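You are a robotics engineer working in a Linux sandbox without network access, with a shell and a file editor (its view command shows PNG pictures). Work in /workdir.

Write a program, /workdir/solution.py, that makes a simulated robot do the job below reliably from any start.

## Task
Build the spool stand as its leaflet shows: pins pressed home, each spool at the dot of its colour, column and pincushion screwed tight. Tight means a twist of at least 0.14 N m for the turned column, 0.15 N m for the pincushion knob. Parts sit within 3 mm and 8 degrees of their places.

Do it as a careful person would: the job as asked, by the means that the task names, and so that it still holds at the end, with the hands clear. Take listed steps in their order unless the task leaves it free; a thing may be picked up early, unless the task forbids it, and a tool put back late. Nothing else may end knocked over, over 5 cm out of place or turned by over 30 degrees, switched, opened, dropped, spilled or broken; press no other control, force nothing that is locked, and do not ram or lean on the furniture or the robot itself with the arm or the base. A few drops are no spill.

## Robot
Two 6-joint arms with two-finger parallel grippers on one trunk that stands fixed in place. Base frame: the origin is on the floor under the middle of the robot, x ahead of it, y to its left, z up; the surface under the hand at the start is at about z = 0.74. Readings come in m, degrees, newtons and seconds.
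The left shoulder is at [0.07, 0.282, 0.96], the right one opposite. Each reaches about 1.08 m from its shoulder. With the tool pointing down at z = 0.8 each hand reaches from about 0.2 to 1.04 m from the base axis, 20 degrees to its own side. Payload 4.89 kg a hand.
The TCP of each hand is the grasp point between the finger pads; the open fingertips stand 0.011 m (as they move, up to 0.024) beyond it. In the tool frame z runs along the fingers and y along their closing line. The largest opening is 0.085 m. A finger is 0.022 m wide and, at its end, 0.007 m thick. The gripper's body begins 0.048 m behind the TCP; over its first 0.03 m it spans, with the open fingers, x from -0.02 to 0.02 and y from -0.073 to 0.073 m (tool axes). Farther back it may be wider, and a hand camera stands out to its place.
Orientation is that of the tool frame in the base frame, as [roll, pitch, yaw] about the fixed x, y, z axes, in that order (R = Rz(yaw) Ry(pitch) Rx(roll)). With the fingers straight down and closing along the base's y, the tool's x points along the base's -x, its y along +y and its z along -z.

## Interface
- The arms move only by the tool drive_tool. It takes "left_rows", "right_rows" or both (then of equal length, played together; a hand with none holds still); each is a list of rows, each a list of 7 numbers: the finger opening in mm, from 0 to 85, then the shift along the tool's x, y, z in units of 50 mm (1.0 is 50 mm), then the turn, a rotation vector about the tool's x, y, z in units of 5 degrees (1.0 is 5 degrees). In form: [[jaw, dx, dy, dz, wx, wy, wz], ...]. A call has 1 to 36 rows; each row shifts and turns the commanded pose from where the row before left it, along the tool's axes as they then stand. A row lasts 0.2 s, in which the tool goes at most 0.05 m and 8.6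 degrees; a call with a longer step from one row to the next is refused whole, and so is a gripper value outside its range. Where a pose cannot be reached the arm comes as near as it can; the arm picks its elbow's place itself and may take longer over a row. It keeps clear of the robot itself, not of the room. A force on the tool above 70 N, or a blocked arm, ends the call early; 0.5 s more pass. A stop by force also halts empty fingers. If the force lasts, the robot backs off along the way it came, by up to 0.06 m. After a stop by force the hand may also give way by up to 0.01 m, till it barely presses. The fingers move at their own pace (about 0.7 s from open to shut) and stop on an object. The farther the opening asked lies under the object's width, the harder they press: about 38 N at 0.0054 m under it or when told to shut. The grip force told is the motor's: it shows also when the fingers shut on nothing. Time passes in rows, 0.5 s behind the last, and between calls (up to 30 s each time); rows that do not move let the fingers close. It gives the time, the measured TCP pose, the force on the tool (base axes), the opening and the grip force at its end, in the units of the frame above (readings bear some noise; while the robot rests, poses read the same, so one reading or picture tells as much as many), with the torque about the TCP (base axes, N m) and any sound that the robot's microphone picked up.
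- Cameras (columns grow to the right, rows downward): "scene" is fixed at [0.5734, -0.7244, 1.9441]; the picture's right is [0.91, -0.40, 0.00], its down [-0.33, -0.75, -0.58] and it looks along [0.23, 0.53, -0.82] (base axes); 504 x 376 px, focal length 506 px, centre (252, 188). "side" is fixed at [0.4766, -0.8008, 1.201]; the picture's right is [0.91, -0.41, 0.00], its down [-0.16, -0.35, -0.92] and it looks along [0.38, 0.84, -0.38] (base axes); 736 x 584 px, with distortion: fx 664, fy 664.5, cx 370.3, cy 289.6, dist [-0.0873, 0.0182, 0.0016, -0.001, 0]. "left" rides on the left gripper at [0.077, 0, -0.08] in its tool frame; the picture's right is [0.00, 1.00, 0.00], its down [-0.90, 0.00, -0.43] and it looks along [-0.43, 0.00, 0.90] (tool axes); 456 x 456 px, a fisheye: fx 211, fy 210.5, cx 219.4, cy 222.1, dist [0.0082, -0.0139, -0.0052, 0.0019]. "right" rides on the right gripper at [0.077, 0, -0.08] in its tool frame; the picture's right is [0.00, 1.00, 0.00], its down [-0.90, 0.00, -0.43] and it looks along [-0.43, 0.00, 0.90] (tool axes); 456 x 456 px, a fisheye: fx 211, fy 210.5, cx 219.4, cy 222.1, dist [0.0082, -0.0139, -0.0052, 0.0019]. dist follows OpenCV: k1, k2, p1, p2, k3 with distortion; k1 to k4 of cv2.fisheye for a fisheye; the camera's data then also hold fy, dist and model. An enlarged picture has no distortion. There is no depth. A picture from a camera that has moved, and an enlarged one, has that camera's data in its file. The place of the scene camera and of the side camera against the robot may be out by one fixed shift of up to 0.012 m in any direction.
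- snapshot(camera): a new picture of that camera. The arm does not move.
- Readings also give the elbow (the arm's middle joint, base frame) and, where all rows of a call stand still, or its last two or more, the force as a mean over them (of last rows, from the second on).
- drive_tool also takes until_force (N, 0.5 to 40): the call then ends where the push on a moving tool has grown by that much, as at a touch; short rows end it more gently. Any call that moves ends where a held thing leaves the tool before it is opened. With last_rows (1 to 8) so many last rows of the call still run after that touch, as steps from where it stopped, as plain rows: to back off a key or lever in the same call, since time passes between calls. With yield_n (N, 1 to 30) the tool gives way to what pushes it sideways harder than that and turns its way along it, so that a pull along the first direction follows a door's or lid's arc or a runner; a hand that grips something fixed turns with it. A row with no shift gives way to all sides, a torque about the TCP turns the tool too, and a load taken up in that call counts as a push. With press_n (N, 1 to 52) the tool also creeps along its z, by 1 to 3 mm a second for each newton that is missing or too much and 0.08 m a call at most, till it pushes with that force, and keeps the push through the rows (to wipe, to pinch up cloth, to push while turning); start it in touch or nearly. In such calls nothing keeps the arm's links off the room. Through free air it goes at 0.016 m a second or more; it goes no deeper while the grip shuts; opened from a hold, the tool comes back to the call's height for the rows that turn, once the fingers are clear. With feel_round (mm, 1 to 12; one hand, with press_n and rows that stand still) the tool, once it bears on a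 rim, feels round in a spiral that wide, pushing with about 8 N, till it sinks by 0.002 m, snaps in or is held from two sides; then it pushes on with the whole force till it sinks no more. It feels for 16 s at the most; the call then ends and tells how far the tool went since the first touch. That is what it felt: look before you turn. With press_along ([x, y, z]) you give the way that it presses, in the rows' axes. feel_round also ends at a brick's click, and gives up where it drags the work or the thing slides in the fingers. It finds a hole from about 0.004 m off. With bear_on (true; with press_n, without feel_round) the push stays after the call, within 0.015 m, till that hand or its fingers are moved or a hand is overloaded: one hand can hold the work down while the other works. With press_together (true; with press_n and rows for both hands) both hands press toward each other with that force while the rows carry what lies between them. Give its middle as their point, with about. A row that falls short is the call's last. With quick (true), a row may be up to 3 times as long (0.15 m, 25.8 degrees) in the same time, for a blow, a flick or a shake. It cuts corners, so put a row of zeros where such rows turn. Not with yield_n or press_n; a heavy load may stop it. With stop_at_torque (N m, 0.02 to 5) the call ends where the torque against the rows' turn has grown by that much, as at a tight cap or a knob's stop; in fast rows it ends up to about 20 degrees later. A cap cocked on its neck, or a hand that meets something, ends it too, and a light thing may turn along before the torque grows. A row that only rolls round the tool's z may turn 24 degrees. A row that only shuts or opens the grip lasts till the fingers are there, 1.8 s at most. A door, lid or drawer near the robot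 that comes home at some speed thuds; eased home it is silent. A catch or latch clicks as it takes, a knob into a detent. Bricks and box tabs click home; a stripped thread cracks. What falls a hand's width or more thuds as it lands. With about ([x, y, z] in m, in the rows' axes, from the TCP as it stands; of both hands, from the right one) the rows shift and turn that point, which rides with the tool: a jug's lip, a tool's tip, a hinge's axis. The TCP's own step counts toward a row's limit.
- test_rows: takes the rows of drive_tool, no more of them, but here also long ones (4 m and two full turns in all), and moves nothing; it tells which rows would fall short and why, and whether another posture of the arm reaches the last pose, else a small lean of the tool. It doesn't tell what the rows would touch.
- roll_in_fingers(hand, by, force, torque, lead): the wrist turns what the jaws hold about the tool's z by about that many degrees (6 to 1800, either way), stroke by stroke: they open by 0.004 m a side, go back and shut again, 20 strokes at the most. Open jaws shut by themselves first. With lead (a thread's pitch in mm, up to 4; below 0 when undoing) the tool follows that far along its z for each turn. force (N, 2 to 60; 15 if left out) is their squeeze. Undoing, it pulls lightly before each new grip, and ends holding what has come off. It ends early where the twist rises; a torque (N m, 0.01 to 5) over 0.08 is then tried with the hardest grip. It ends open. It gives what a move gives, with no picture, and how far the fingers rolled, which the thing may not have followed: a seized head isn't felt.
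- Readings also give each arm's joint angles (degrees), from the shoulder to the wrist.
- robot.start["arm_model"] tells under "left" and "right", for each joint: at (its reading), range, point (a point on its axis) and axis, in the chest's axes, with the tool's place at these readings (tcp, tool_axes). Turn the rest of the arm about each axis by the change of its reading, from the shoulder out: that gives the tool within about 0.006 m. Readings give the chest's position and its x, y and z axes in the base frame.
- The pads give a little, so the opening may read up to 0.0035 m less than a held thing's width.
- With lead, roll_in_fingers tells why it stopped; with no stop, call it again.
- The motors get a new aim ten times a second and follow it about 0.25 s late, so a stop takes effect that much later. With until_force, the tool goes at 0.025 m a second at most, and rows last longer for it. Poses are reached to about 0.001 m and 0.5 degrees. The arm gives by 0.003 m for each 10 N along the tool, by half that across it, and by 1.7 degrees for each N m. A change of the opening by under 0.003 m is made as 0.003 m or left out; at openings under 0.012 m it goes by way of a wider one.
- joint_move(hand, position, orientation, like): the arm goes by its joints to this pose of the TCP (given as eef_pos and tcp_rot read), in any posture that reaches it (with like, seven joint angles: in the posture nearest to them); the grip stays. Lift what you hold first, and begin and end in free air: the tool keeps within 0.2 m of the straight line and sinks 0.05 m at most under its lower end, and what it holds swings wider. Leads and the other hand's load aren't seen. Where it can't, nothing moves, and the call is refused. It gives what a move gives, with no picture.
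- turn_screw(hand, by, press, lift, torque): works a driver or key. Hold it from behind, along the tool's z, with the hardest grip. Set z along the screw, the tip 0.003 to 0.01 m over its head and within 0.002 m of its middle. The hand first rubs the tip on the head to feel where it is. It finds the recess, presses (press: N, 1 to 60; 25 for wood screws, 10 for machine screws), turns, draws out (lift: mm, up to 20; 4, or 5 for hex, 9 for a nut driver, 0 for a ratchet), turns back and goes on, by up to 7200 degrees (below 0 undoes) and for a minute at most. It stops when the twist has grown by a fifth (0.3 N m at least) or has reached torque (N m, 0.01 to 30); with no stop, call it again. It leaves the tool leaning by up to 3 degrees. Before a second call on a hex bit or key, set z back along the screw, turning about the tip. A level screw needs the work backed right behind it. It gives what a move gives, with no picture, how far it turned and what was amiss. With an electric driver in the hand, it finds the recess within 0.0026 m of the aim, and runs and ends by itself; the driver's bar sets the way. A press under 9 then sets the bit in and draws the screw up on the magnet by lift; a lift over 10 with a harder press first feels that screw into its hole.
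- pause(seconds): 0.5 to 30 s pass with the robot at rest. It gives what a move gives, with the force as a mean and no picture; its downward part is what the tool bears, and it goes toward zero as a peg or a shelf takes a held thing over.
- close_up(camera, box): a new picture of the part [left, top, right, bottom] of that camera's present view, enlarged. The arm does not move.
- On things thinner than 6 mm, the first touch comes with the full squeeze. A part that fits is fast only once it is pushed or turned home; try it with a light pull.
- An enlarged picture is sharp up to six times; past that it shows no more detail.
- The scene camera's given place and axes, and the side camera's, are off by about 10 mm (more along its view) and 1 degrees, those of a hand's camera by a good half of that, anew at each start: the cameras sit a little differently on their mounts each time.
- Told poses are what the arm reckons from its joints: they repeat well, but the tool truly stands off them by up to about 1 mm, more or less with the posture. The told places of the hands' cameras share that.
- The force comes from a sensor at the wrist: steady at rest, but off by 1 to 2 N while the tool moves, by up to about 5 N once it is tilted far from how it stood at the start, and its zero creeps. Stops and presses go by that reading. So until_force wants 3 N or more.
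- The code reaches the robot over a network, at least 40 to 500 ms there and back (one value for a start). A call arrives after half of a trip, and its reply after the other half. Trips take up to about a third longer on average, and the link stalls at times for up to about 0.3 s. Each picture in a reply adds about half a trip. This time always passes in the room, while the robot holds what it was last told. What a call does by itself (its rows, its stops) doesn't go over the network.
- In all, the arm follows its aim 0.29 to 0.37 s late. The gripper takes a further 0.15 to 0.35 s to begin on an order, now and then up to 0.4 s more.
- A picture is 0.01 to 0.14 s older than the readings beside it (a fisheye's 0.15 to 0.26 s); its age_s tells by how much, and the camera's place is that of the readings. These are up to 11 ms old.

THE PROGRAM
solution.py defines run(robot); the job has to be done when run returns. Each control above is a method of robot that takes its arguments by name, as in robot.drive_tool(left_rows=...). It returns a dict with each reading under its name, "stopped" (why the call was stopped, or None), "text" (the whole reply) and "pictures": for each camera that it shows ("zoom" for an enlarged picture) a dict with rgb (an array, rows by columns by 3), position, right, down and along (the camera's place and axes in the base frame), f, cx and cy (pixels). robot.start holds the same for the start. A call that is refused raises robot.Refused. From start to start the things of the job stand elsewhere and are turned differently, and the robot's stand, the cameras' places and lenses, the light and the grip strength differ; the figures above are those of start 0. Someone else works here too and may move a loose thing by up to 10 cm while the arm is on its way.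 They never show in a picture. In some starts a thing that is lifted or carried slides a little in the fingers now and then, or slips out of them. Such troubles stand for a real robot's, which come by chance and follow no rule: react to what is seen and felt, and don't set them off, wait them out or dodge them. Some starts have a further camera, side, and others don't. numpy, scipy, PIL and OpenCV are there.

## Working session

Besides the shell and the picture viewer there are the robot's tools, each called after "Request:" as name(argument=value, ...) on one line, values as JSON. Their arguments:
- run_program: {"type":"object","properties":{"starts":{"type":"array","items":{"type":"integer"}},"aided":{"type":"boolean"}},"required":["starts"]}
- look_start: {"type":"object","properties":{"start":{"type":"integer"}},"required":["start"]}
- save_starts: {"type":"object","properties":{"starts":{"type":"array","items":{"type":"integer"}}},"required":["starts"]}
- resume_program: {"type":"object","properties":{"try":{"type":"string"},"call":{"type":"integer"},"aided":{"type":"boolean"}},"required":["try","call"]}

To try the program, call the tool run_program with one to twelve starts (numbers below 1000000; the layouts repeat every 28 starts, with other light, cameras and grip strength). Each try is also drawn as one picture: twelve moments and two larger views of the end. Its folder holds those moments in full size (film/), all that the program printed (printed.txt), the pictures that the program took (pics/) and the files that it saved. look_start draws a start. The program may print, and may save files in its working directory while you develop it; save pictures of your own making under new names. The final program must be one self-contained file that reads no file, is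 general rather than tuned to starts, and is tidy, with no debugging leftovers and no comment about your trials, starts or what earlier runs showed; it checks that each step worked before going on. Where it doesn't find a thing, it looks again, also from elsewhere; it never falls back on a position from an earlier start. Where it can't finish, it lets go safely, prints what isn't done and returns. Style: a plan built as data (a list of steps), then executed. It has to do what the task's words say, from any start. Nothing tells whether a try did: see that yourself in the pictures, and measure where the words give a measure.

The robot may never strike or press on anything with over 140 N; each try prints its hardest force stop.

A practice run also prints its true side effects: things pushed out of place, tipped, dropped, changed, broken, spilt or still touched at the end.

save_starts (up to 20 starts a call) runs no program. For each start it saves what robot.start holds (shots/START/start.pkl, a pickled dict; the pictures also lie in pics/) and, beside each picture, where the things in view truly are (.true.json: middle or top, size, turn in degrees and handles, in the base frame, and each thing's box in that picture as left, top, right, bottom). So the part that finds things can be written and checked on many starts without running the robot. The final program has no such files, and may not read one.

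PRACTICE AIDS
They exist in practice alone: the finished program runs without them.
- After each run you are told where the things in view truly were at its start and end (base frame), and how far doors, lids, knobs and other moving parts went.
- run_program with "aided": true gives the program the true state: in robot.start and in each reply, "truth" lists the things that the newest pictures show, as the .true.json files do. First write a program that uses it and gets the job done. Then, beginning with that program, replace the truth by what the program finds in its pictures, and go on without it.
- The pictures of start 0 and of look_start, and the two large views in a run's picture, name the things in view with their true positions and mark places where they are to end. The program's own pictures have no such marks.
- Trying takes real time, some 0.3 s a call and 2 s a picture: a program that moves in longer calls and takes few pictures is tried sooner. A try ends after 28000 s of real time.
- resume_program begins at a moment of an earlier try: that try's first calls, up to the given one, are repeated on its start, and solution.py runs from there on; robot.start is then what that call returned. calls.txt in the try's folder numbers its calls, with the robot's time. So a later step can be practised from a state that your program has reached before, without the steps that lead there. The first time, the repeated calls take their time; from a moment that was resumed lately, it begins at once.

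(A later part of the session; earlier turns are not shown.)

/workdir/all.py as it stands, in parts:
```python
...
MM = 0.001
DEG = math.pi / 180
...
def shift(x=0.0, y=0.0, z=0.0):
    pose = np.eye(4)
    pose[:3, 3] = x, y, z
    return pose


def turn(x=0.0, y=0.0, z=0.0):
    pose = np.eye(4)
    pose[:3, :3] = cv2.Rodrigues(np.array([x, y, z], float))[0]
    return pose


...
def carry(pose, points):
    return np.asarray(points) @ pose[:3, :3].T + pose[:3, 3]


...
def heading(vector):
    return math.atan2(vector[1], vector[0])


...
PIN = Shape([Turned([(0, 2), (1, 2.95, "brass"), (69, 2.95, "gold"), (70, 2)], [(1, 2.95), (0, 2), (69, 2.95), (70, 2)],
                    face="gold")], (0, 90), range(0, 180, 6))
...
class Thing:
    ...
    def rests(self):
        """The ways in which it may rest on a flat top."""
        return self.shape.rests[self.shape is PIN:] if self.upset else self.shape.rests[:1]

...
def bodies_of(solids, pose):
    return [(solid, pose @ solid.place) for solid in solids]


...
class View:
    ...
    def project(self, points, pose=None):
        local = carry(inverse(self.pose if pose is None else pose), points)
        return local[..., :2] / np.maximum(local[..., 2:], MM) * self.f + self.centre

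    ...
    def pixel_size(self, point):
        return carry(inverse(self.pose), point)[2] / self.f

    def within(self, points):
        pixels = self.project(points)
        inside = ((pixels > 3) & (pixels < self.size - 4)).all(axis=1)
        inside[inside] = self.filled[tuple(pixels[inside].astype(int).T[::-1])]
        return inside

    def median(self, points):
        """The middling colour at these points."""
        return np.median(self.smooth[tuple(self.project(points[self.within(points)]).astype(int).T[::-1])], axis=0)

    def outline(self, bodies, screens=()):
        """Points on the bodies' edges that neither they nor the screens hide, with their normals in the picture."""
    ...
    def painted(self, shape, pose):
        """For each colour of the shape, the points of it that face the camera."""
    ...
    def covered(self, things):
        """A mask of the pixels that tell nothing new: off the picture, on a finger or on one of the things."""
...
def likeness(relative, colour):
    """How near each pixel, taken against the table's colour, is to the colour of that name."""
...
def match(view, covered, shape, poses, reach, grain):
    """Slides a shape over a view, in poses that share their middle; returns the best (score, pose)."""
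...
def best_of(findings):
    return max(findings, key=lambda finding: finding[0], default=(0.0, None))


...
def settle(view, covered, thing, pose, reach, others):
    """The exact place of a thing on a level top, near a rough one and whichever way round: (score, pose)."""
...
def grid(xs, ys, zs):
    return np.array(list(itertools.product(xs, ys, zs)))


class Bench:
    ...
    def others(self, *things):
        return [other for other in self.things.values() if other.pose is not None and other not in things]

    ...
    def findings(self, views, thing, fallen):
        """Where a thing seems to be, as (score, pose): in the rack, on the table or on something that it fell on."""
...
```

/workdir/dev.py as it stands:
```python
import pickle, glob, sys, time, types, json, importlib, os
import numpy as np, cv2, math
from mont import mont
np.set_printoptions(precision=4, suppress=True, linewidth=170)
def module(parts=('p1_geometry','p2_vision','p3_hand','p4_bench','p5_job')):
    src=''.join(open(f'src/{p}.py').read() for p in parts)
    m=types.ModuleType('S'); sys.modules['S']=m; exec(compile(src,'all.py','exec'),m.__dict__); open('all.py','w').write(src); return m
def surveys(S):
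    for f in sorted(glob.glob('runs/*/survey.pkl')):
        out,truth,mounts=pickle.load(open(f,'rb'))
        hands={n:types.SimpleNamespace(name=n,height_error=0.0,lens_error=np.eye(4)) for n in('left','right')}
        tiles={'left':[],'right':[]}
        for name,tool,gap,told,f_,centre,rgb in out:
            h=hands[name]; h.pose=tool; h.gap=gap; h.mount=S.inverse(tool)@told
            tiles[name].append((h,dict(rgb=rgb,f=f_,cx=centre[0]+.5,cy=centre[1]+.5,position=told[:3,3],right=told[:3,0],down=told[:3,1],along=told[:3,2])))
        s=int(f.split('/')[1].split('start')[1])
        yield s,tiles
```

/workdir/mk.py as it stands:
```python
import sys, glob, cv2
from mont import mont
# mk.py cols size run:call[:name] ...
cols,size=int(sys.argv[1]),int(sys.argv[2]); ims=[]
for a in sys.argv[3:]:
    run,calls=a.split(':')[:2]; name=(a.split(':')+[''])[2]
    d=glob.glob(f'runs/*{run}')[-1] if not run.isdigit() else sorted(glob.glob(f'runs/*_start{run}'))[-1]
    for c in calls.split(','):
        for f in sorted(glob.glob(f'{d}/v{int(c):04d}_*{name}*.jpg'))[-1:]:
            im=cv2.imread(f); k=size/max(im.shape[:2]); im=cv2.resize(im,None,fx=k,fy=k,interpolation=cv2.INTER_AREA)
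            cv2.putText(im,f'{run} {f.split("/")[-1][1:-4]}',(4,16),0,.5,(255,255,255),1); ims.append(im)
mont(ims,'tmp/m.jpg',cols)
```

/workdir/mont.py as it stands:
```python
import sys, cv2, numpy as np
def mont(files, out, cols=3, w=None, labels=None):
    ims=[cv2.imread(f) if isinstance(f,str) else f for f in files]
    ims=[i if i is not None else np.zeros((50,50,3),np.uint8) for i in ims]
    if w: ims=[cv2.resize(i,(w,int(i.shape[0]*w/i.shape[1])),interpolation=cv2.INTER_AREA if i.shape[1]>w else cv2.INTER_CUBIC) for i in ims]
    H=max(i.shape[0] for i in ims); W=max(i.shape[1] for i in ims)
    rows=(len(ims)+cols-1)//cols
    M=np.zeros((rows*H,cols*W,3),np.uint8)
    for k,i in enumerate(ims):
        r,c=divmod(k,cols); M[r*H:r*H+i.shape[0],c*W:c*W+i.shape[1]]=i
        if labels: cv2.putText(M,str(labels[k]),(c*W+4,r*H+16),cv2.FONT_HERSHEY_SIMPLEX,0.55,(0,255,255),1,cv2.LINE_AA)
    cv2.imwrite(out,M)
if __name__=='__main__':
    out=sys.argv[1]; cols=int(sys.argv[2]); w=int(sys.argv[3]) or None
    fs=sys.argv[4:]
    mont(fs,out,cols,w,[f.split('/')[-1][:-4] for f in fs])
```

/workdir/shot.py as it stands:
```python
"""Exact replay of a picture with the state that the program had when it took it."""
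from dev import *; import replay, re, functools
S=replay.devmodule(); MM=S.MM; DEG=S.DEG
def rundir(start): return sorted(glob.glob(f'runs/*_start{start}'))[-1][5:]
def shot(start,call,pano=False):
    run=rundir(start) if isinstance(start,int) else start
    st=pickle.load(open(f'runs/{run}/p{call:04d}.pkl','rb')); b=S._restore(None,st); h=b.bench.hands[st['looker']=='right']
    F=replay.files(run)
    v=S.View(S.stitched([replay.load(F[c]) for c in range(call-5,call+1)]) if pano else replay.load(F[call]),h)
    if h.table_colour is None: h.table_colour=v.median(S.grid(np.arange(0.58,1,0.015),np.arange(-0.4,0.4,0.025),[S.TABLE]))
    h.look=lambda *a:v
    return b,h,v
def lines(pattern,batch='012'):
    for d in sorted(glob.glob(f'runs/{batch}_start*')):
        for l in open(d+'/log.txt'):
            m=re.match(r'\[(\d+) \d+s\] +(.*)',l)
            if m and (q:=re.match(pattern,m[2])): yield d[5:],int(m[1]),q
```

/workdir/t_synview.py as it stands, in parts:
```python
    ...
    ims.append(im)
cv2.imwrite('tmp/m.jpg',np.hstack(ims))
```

```bash
cd /workdir && cat > t_look.py <<'EOF'
from shot import *
ims=[]
for a in sys.argv[1:]:
    run,call=a.split(':'); b,h,v=shot(glob.glob(f'runs/{run}')[0][5:],int(call))
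    im=cv2.resize(v.rgb.astype(np.uint8)[:,:,::-1],(400,400),interpolation=cv2.INTER_AREA); cv2.putText(im,a,(4,16),0,.5,(255,255,255),1); ims.append(im); print(a,h.name,h.table_colour,v.size)
mont(ims,'tmp/m.jpg',3)
EOF
OMP_NUM_THREADS=1 python t_look.py 022_start609:112 022_start609:132 022_start609:168 022_start609:170 019_start609:84 019_start609:98
```

```text
022_start609:112 left [165.2795 144.8964 113.6298] [456 456]
022_start609:132 left [165.2795 144.8964 113.6298] [456 456]
022_start609:168 left [165.2795 144.8964 113.6298] [456 456]
022_start609:170 left [165.2795 144.8964 113.6298] [456 456]
019_start609:84 left [165.2795 144.8964 113.6298] [456 456]
019_start609:98 left [165.2795 144.8964 113.6298] [456 456]
```

View /workdir/tmp/m.jpg

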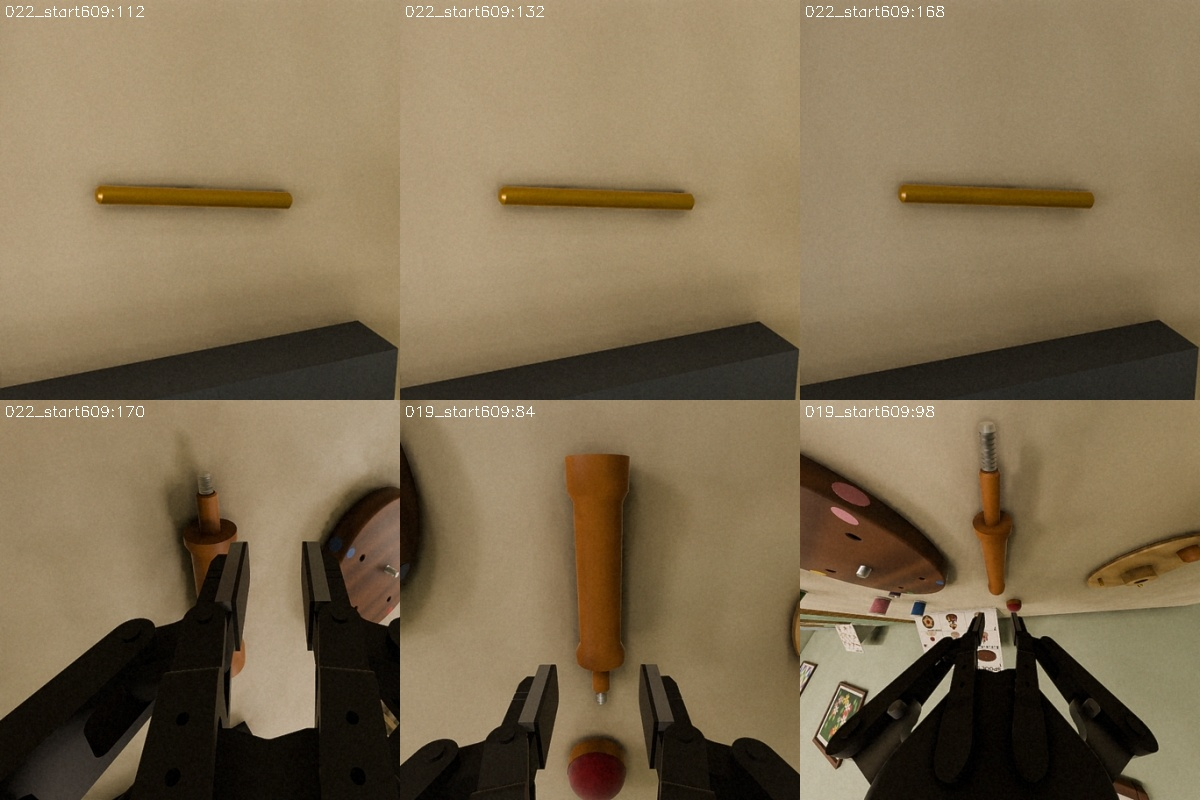

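```bash
cd /workdir && cat > t_pinsc.py <<'EOF'
from shot import *
def parts(v,shape,pose):
    out=[]
    for colour,pts in v.painted(shape,pose).items():
        pts=pts[v.within(pts)]
        px=v.smooth[tuple(v.project(pts).astype(int).T[::-1])]/v.hand.table_colour; r=np.median(px,axis=0); t=r.sum()
        a,b=r@np.cos(np.array([0,120,240])*DEG)/t,r@np.sin(np.array([0,120,240])*DEG)/t
        out.append(f'{colour} hue {math.degrees(math.atan2(b,a)):.0f} sat {math.hypot(a,b):.2f} light {math.log(t/3):.2f} like {S.likeness(px,colour).mean():.2f}')
    return out
if __name__=='__main__':
  ims=[]
  for call in(112,132,168):
    b,h,v=shot('022_start609',call); pin=b.bench.things['pin 1']; pin.upset=True
    sc,P=S.best_of(b.bench.findings([v],pin,True))
    print(call,round(sc,2),S.carry(P,S.PIN.middle),S.heading(P[:,2])/DEG,parts(v,S.PIN,P),v.pixel_size(P[:3,3]),S.PIN.grain)
    for g in(.4,.6,.85,1.3): print('   grain',g,round(S.match(v,v.covered([]),S.PIN,[P],0.0,g*MM)[0],2),round(S.match(v,v.covered([]),S.PIN,[P],3*MM,g*MM)[0],2),end='')
    print()
    im=v.rgb.astype(np.uint8)[:,:,::-1].copy(); im=cv2.resize(im,None,fx=2,fy=2)
    p,_=v.outline(S.bodies_of(S.PIN.solids,P))
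    for q in v.project(p): im[int(q[1]*2+1),int(q[0]*2+1)]=(255,255,0)
    ims.append(im[380:520,150:750])
  cv2.imwrite('tmp/m.jpg',np.vstack(ims))
EOF
OMP_NUM_THREADS=1 python t_pinsc.py; grep -h "settle pin" runs/01[37]*/log.txt runs/019*/log.txt | grep -v "score 0.00" | cut -c1-140 | awk '{for(i=1;i<=NF;i++) if($i=="score") s=$(i+1); if(s>0.3) print}' | head -40
```

```text
112 0.31 [0.6164 0.3578 0.7426] 64.78108142314046 ['brass hue 45 sat 0.38 light -0.76 like 0.32'] 0.0002761803901019914 0.0012520391530684361
   grain 0.4 0.33 0.35   grain 0.6 0.28 0.36   grain 0.85 0.3 0.4   grain 1.3 0.36 0.43
132 0.36 [0.6149 0.3572 0.7425] 54.83863272479402 ['brass hue 50 sat 0.49 light -0.83 like 0.38'] 0.0002756353775387628 0.0012520391530684361
   grain 0.4 0.26 0.34   grain 0.6 0.27 0.34   grain 0.85 0.39 0.41   grain 1.3 0.43 0.5
168 0.33 [0.6168 0.3582 0.742 ] 65.1288278026536 ['brass hue 43 sat 0.30 light -0.81 like 0.35'] 0.00027894617907346815 0.0012520391530684361
   grain 0.4 0.33 0.34   grain 0.6 0.3 0.35   grain 0.85 0.36 0.37   grain 1.3 0.41 0.43
[312 686s]   settle pin 3 score 0.62 moved [ 0.6  0.9 -0.1] at [753.5 -33.2 742.7] truth-est [-1.5 -0.8  0.3] tilt 90
[446 994s]   settle pink spool score 0.76 moved [-0.4  0.1  0.5] at [ 703.6 -260.   764.8] truth-est [-0.6 -0.   0.2]
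[391 1034s]   settle pink spool score 0.78 moved [-1.2 -2.   0.2] at [ 676.3 -154.6  764.8] truth-est [-0.3 -0.4  0.2]
[420 1093s]   settle pink spool score 0.55 moved [-1.8 -0.3  1. ] at [743.  -81.8 757. ] truth-est [-0.  -0.2 -1. ] tilt 90
[394 859s]   settle pink spool score 0.76 moved [-1.4  1.4  0.7] at [ 772.9 -327.6  764.7] truth-est [ 0.1 -0.4  0.3]
[410 884s]   settle pink spool score 0.77 moved [-2.2  0.2  0.1] at [648.3 -93.1 764.7] truth-est [-0.3  0.1  0.3]
[439 934s]   settle pink spool score 0.64 moved [-1.1  0.2  0.5] at [ 646.2 -141.8  756.7] truth-est [-0.2 -0.2 -0.7] tilt 90
[313 774s]   settle pin 5 score 0.52 moved [-3.2  1.8  0.1] at [694.2 242.1 742.9] truth-est [-2.2 -0.1  0.1] tilt 90
[425 1062s]   settle pink spool score 0.77 moved [-0.9 -0.7  0.3] at [872.4  -8.8 764.6] truth-est [-0.4 -0.2  0.4]
[311 788s]   settle pink spool score 0.81 moved [ 0.2 -0.  -0. ] at [ 845.1 -145.2  764.7] truth-est [-0.1  0.2  0.3]
[339 847s]   settle pink spool score 0.55 moved [-1.2  0.9  1.1] at [ 833.9 -177.9  757.1] truth-est [ 0.1 -0.1 -1.1] tilt 90
[353 882s]   settle pink spool score 0.81 moved [-0.1 -0.2  0.1] at [ 639.9 -120.2  764.9] truth-est [0.1 0.2 0.1] tilt 180
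[391 927s]   settle pink spool score 0.64 moved [ 0.6 -0.8  0.1] at [828.3 -68.6 764.5] truth-est [-0.3  0.6  0.5]
[363 811s]   settle pink spool score 0.79 moved [-0.6  0.1 -0.2] at [ 786.8 -173.3  764.5] truth-est [-0.8 -0.7  0.5]
[227 533s]   settle pin 3 score 0.52 moved [ 0.4 -1.9 -0.2] at [ 656.9 -536.7  742.4] truth-est [ 1.1 -0.3  0.6] tilt 90
[388 880s]   settle pink spool score 0.78 moved [-0.3 -0.7  0.4] at [ 690.  -197.7  764.6] truth-est [-0.  -0.3  0.4]
[486 1092s]   settle pink spool score 0.68 moved [-2.2  1.9  0.4] at [664.9 -92.6 764.7] truth-est [-0.9  0.6  0.3]
[224 584s]   settle pin 4 score 0.53 moved [-0.9 -1.  -0. ] at [764.7 187.9 780.7] truth-est [-0.7 -0.9  0.3]
[226 592s]   settle pin 4 score 0.49 moved [-0.3 -0.3 -0.2] at [764.5 187.6 780.5] truth-est [-0.5 -0.6  0.5]
[564 1211s]   settle pin 5 score 0.35 moved [ 0.6  0.3 -0.1] at [1026.2  353.8  750.7] truth-est [-297.2 -367.8   34.3] tilt 1
[417 995s]   settle pink spool score 0.76 moved [-3.6  3.3  0.4] at [ 832.9 -289.4  764.7] truth-est [ 0.1 -0.6  0.3]
[354 874s]   settle pink spool score 0.73 moved [-1.1 -0.   0. ] at [ 743.9 -233.6  764.6] truth-est [0.1 0.6 0.4]
[254 580s]   settle pin 5 score 0.54 moved [ 0.  -0.3 -0.8] at [726.4 -64.6 766.3] truth-est [-0.4 -0.4  0.7] tilt 90
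[256 586s]   settle pin 5 score 0.37 moved [ 0.2  1.3 -0.4] at [726.2 -64.1 765.9] truth-est [-0.2 -0.9  1.1] tilt 90
[275 613s]   settle pin 5 score 0.60 moved [-0.2 -0.4 -1.2] at [726.9 -63.9 766.1] truth-est [-0.9 -1.1  0.9] tilt 90
[293 640s]   settle pin 5 score 0.57 moved [-0.3  0.4 -1. ] at [726.1 -64.8 766.5] truth-est [-0.1 -0.2  0.5] tilt 90
[311 666s]   settle pin 5 score 0.58 moved [-0.6  0.5 -0.9] at [726.  -65.1 766.7] truth-est [0.  0.1 0.3] tilt 90
[313 672s]   settle pin 5 score 0.43 moved [ 0.4  2.1 -0.4] at [725.9 -64.  766.3] truth-est [ 0.1 -1.   0.7] tilt 90
[402 859s]   settle pink spool score 0.70 moved [-1.9 -0.2  0.7] at [ 662.1 -173.   764.6] truth-est [-0.1 -1.   0.4]
[431 905s]   settle pink spool score 0.61 moved [1.7 1.1 0.5] at [699.4 -52.6 789.3] truth-est [-0.4 -0.4 -0.3]
[324 796s]   settle pink spool score 0.79 moved [-1.3  0.3 -0.1] at [ 916.7 -153.1  764.4] truth-est [-0.7  0.1  0.6]
[267 634s]   settle pin 4 score 0.33 moved [-2.3 -1.3 -0.1] at [784.8  35.8 766.6] truth-est [0.2 3.2 0.4] tilt 90
[269 638s]   settle pin 4 score 0.31 moved [-0.8 -2.5  0.2] at [901.9 366.7 750.7] truth-est [-116.9 -327.7   16.3] tilt 90
[307 695s]   settle pin 4 score 0.32 moved [ 1.   3.1 -0.1] at [788.7  40.4 766.7] truth-est [-3.7 -1.4  0.3] tilt 90
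[335 744s]   settle pin 4 score 0.42 moved [ 2.1  3.6 -0.4] at [787.1  39.5 767. ] truth-est [-2.1 -0.5  0. ] tilt 90
[337 751s]   settle pin 4 score 0.46 moved [-0.2 -1.   0. ] at [785.9  37.8 767. ] truth-est [-0.9  1.2  0. ] tilt 90
[476 1027s]   settle pink spool score 0.74 moved [-3.3  2.   0.1] at [ 832.3 -224.2  764.4] truth-est [-0.3  0.2  0.6]
[246 558s]   settle pin 4 score 0.31 moved [-6.7 -0.6  0.3] at [953.9 320.7 750.9] truth-est [-224.9   70.3   30.1]
[264 582s]   settle pin 4 score 0.65 moved [ 0.2  0.3 -0.7] at [717.  277.1 742. ] truth-est [0.  0.9 1. ] tilt 90
[264 582s]   settle pin 4 score 0.65 moved [-0.8  3.4 -0.7] at [717.  277.1 742. ] truth-est [0.  0.9 1. ] tilt 90
```

View /workdir/tmp/m.jpg

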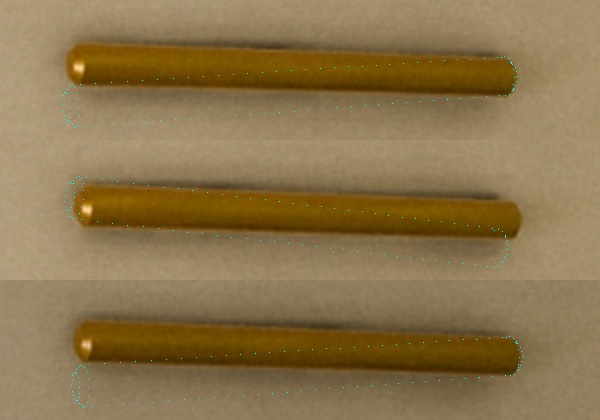

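```bash
cd /workdir && cat > t_pinsc2.py <<'EOF'
from t_pinsc import *
for call in(112,132):
    b,h,v=shot('022_start609',call); pin=b.bench.things['pin 1']; cov=v.covered(b.bench.others(pin))
    for g in(1.63,1.25,.85):
        print(call,g,end=': ')
        for a in range(48,73,2):
            P=S.shift(.614,.359,.74)@S.turn(z=a*DEG)@S.PIN.rests[1][0]
            print(a,round(S.match(v,cov,S.PIN,[P],12*MM,g*MM)[0],2),end=' | ')
        print()
    print([round(S.heading(P[:,2])/DEG) for P in S.PIN.rests[1]][8:13])
    P=S.shift(.614,.359,.74)@S.turn(z=60*DEG)@S.PIN.rests[1][0]
    sc,Q=S.settle(v,cov,pin,P,11*MM,[]); print(sc,S.heading(Q[:,2])/DEG,S.carry(Q,S.PIN.middle),parts(v,S.PIN,Q))
    spots=S.grid(np.arange(0.45,1.26,.1),np.arange(-0.65,0.66,.1),[.74])
    for spot in spots:
        sc,Q=S.match(v,cov,S.PIN,[S.shift(*spot)@p for p in S.PIN.rests[1]],.055,1.3*S.PIN.grain)
        if sc>.3: print('  rough',spot,round(sc,2),S.heading(Q[:,2])/DEG,S.carry(Q,S.PIN.middle))
EOF
OMP_NUM_THREADS=1 python t_pinsc2.py
```

```text
112 1.63: 48 0.26 | 50 0.27 | 52 0.39 | 54 0.48 | 56 0.53 | 58 0.57 | 60 0.69 | 62 0.6 | 64 0.52 | 66 0.46 | 68 0.35 | 70 0.34 | 72 0.27 | 
112 1.25: 48 0.23 | 50 0.25 | 52 0.37 | 54 0.42 | 56 0.51 | 58 0.63 | 60 0.64 | 62 0.57 | 64 0.46 | 66 0.4 | 68 0.37 | 70 0.31 | 72 0.25 | 
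112 0.85: 48 0.21 | 50 0.25 | 52 0.31 | 54 0.37 | 56 0.47 | 58 0.62 | 60 0.67 | 62 0.52 | 64 0.43 | 66 0.35 | 68 0.31 | 70 0.27 | 72 0.22 | 
[48, 54, 60, 66, 72]
0.6053573489189148 59.56436609323384 [0.6141 0.3594 0.742 ] ['brass hue 48 sat 0.49 light -0.83 like 0.50']
  rough [0.55 0.35 0.74] 0.48 66.0 [0.6151 0.3639 0.7427]
  rough [0.65 0.25 0.74] 0.32 66.0 [0.6536 0.3056 0.7427]
  rough [0.65 0.35 0.74] 0.53 54.0 [0.6161 0.3619 0.7427]
132 1.63: 48 0.25 | 50 0.28 | 52 0.41 | 54 0.46 | 56 0.53 | 58 0.59 | 60 0.66 | 62 0.6 | 64 0.49 | 66 0.47 | 68 0.38 | 70 0.35 | 72 0.31 | 
132 1.25: 48 0.25 | 50 0.26 | 52 0.36 | 54 0.43 | 56 0.5 | 58 0.62 | 60 0.64 | 62 0.56 | 64 0.47 | 66 0.39 | 68 0.37 | 70 0.31 | 72 0.27 | 
132 0.85: 48 0.21 | 50 0.25 | 52 0.32 | 54 0.38 | 56 0.46 | 58 0.64 | 60 0.65 | 62 0.52 | 64 0.45 | 66 0.33 | 68 0.3 | 70 0.27 | 72 0.24 | 
[48, 54, 60, 66, 72]
0.6030251383781433 59.568969394787615 [0.6144 0.3594 0.7423] ['brass hue 48 sat 0.49 light -0.81 like 0.51']
  rough [0.55 0.35 0.74] 0.47 66.0 [0.6152 0.3643 0.7427]
  rough [0.65 0.25 0.74] 0.33 66.0 [0.6545 0.3071 0.7427]
  rough [0.65 0.35 0.74] 0.59 54.0 [0.6161 0.3617 0.7427]
```

```bash
cd /workdir && grep -H "settle" runs/019_*/log.txt | awk '{for(i=1;i<=NF;i++) if($i=="score") s=$(i+1); if(s>0.355 && s<0.46) print}' | sed 's/runs.019_start//; s/.log.txt//' | cut -c1-120
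```

```text
525:[509 1257s]   settle bobbin 2 score 0.43 moved [-1.6  2.  -0.1] at [ 754.4 -116.4  745.7] 
600:[461 1129s]   settle bobbin 2 score 0.43 moved [-0.1  1.  -0.1] at [ 901.4 -179.6  745.6] 
601:[492 1195s]   settle deck score 0.39 moved [22.6  6.4 -0. ] at [791.5 168.1 778.6] 
603:[19 52s]   settle base score 0.44 moved [-0.5 -0.7 -1.5] at [740.8 101.  760.6] 
604:[70 247s]   settle column score 0.40 moved [-6.5 -1.  -0.1] at [883.6 198.2 755.2] 
606:[86 244s]   settle column score 0.37 moved [114.6  -1.9  -0.1] at [938.6 203.8 755.3] 
606:[284 694s]   settle pin 4 score 0.42 moved [ 6.1 -1.5  0. ] at [707.7   3.2 766.5] 
606:[540 1300s]   settle bobbin 1 score 0.43 moved [ 0.8 -0.7  0.2] at [ 767.3 -270.9  745.8] 
606:[556 1333s]   settle bobbin 2 score 0.41 moved [ 0.4 -0.6  0. ] at [872.8  12.  745.7] 
607:[328 913s]   settle red spool score 0.45 moved [-5.2  0.7  1.1] at [832.6 -89.8 758.6] 
607:[613 1704s]   settle thimble score 0.38 moved [ 3.7 -0.7  0. ] at [782.3 -90.  749.7] 
609:[361 947s]   settle blue spool score 0.38 moved [ -5.2 -14.1   0. ] at [ 990.2 -160.8  768.3] 
```

```bash
cd /workdir && python mk.py 4 320 019_start600:461 019_start601:492 019_start604:70 019_start606:86,284,556 019_start607:328,613 019_start609:361,363 019_start606:540 019_start525:509; for a in "601 488 495" "604 68 84" "606 84 92" "606 262 300" "607 326 332" "607 610 616" "609 358 368"; do set -- $a; echo == $1; W=150 ./lg 019_start$1 $2 $3 | grep -v " [lr] n\|recognise.*1.00.*tipped 0" | head -16; done
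```

```text
== 601
[489 1171s] fit base share 0.75 moved [-0.8 0.1 0.1] turned [ 0. 0. -0.] at [723.7 -18.1 752. ] 
[492 1195s] settle deck score 0.70 moved [ 5. 3.9 -0.1] at [812.3 173.5 752.8] 
[492 1195s] settle deck score 0.70 moved [13.6 11.2 -0.1] at [812.3 173.5 752.8] 
[492 1195s] settle deck score 0.70 moved [ 6.1 -16.9 -0.1] at [812.3 173.5 752.8] 
[492 1195s] settle deck score 0.39 moved [22.6 6.4 -0. ] at [791.5 168.1 778.6] 
[492 1195s] STEP deck
[492 1195s] take deck left slant 0 for rest [723.7 -18.1 880. ]
[494 1205s] settle deck score 0.70 moved [-0.2 -0.1 0.1] at [812. 173.4 752.8] 
== 604
[68 233s] settle base score 0.72 moved [-0.1 0.1 0.1] at [740.5 0. 752.1] 
[68 233s] STEP column
[68 233s] take column left slant 45 for stand [610. 150. 740.]
[70 247s] settle column score 0.40 moved [-6.5 -1. -0.1] at [883.6 198.2 755.2] 
[77 266s] fit column in hand share 0.75 moved [-4.7 -0.3 3.9] turned [-0.1 0.2 -0.1] at [610.7 149.3 845.8] 
[80 275s] left -0.8
[80 275s] release column at [610. 150. 740.]
[82 279s] take column left slant 0 for screw [740.5 0. 764.1]
[84 285s] settle column score 0.62 moved [ 0.1 0. -0.2] at [610.1 150. 815.8] 
== 606
[86 244s] settle column score 0.57 moved [-132.9 25.2 -0.1] at [954. 202.9 755.2] 
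[86 244s] settle column score 0.52 moved [-115.1 -8.7 -0. ] at [953.8 198.1 755.3] 
[86 244s] settle column score 0.37 moved [114.6 -1.9 -0.1] at [938.6 203.8 755.3] 
[86 244s] settle column score 0.25 moved [ -3.4 -10.8 0.3] at [895. 209.1 816.3] 
[86 244s] recognise column 1.00 [954. 202.9 755.2] tipped 90 
[86 244s] STEP column
[86 244s] take column left slant -90 for stand [707.5 -85.1 755.3]
[88 258s] settle column score 0.62 moved [-0.3 -4. -0.1] at [954. 201.4 755.1] 
== 606
[262 646s] fit pin 4 share 0.29 moved [0. 0. 0.] turned [0. 0. 0.] at [671.2 15.3 785.6] 
[262 646s] TROUBLE the pin 4 is not on its seat
[262 646s] PREPARE
[278 660s] fit base share 0.83 moved [-1.1 1.3 -0.1] turned [0. 0. 0.1] at [699.9 61.6 752.4] 
[281 677s] settle pin 4 score 0.00 moved [0. 0. 0.] at [770.8 389.6 780.3] 
[281 677s] settle pin 4 score 0.00 moved [0. 0. 0.] at [762.5 350.5 780.3] 
[281 677s] settle pin 4 score 0.00 moved [0. 0. 0.] at [754.1 311.3 780.3] 
[281 677s] settle pin 4 score 0.00 moved [0. 0. 0.] at [745.8 272.2 780.3] 
[281 677s] settle pin 4 score 0.53 moved [-0.7 -1.3 -0.7] at [701.4 4.1 766.5] 
[281 677s] recognise pin 4 1.00 [701.4 4.1 766.5] tipped 90 
[281 677s] STEP pin 4
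[281 677s] take pin 4 right slant -30 for press [670.2 16.6 750.4]
[284 694s] settle pin 4 score 0.42 moved [ 6.1 -1.5 0. ] at [707.7 3.2 766.5] 
[291 711s] fit pin 4 in hand share 0.74 moved [-3.1 -0.3 -3.2] turned [ 0.6 -3.2 0.3] at [671.6 16.4 838.6] 
[292 711s] fit base share 0.80 moved [ 0.8 -0.9 -0.5] turned [ 0. 0. -0.] at [700.7 60.7 751.9] 
[295 718s] left 11.2
== 607
[326 889s] fit base share 0.83 moved [0.6 0.1 0.2] turned [0. 0. 0.1] at [641.8 130.4 752.3] 
[328 913s] settle red spool score 0.71 moved [ 0.9 3.4 -0.2] at [835.1 -90.4 755.5] 
[328 913s] settle red spool score 0.71 moved [-0.8 2.4 -0.1] at [835.1 -90.4 755.6] 
[328 913s] settle red spool score 0.45 moved [-5.2 0.7 1.1] at [832.6 -89.8 758.6] 
[328 913s] settle red spool score 0.33 moved [1.6 0.3 0.8] at [832.8 -93.3 758.7] 
[328 913s] settle red spool score 0.24 moved [ 2.1 -4.6 0.1] at [826.8 -79.3 755.8] 
[328 913s] settle red spool score 0.54 moved [-2.9 -5.1 -0.1] at [833.2 -88.2 761.9] 
[328 913s] recognise red spool 1.00 [835.1 -90.4 755.5] tipped 90 
[328 913s] STEP red spool
[328 913s] take red spool right slant 45 for stand [ 610. -180. 740.]
[330 926s] settle red spool score 0.65 moved [0.6 0.4 0.2] at [835.8 -90.1 755.7] 
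== 607
[611 1670s] fit base share 0.80 moved [1.9 0.6 0.2] turned [0. 0. 0.2] at [640.4 130.3 752.4] 
[613 1704s] settle thimble score 0.33 moved [-1.9 0.2 -0. ] at [770.6 -86. 751.1] 
[613 1704s] settle thimble score 0.32 moved [-0.7 0.9 -0. ] at [795.1 -70.1 749.6] 
[613 1704s] settle thimble score 0.61 moved [ 1.2 1.1 -0.2] at [782.5 -90.8 751. ] 
[613 1704s] settle thimble score 0.38 moved [ 3.7 -0.7 0. ] at [782.3 -90. 749.7] 
[613 1704s] settle thimble score 0.32 moved [-2.3 -6. -0. ] at [770.6 -86. 751.1] 
[613 1704s] settle thimble score 0.29 moved [-0.7 0.7 0.1] at [796. -74. 749.7] 
[613 1704s] settle thimble score 0.61 moved [ 1.1 -0.8 -0.2] at [782.5 -90.8 750.9] 
[613 1704s] settle thimble score 0.29 moved [-0.7 -1.2 -0.1] at [791. -67.1 751. ] 
[613 1704s] settle thimble score 0.23 moved [ 2.5 -3. -0.1] at [ 805.1 -105.9 749.6] 
[613 1704s] settle thimble score 0.25 moved [ 0.5 0.8 -0.1] at [794.3 -65.2 751.1] 
[613 1704s] STEP thimble
[613 1704s] take thimble right slant -15 for rest [601.2 112.6 886.9]
[615 1712s] settle thimble score 0.66 moved [0.2 0.1 0.1] at [782.7 -90.6 751.1] 
== 609
[359 923s] fit base share 0.85 moved [1.4 0.2 0.1] turned [ 0. 0. -0.1] at [743.4 -5.1 752.1] 
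[361 947s] settle blue spool score 0.78 moved [-0.1 1.4 -0.2] at [ 969.8 -171.2 764.6] 
[361 947s] settle blue spool score 0.78 moved [-2.6 0.1 -0.2] at [ 969.8 -171.2 764.6] 
[361 947s] settle blue spool score 0.38 moved [ -5.2 -14.1 0. ] at [ 990.2 -160.8 768.3] 
[361 947s] settle blue spool score 0.60 moved [-14.1 -2.9 -2.9] at [ 984.1 -164.2 769.2] 
[361 947s] STEP blue spool
[361 947s] take blue spool right slant -15 for stand [ 610. -150. 740.]
[363 956s] settle blue spool score 0.77 moved [ 0.4 0. -0. ] at [ 970.2 -171.2 764.5] 
```

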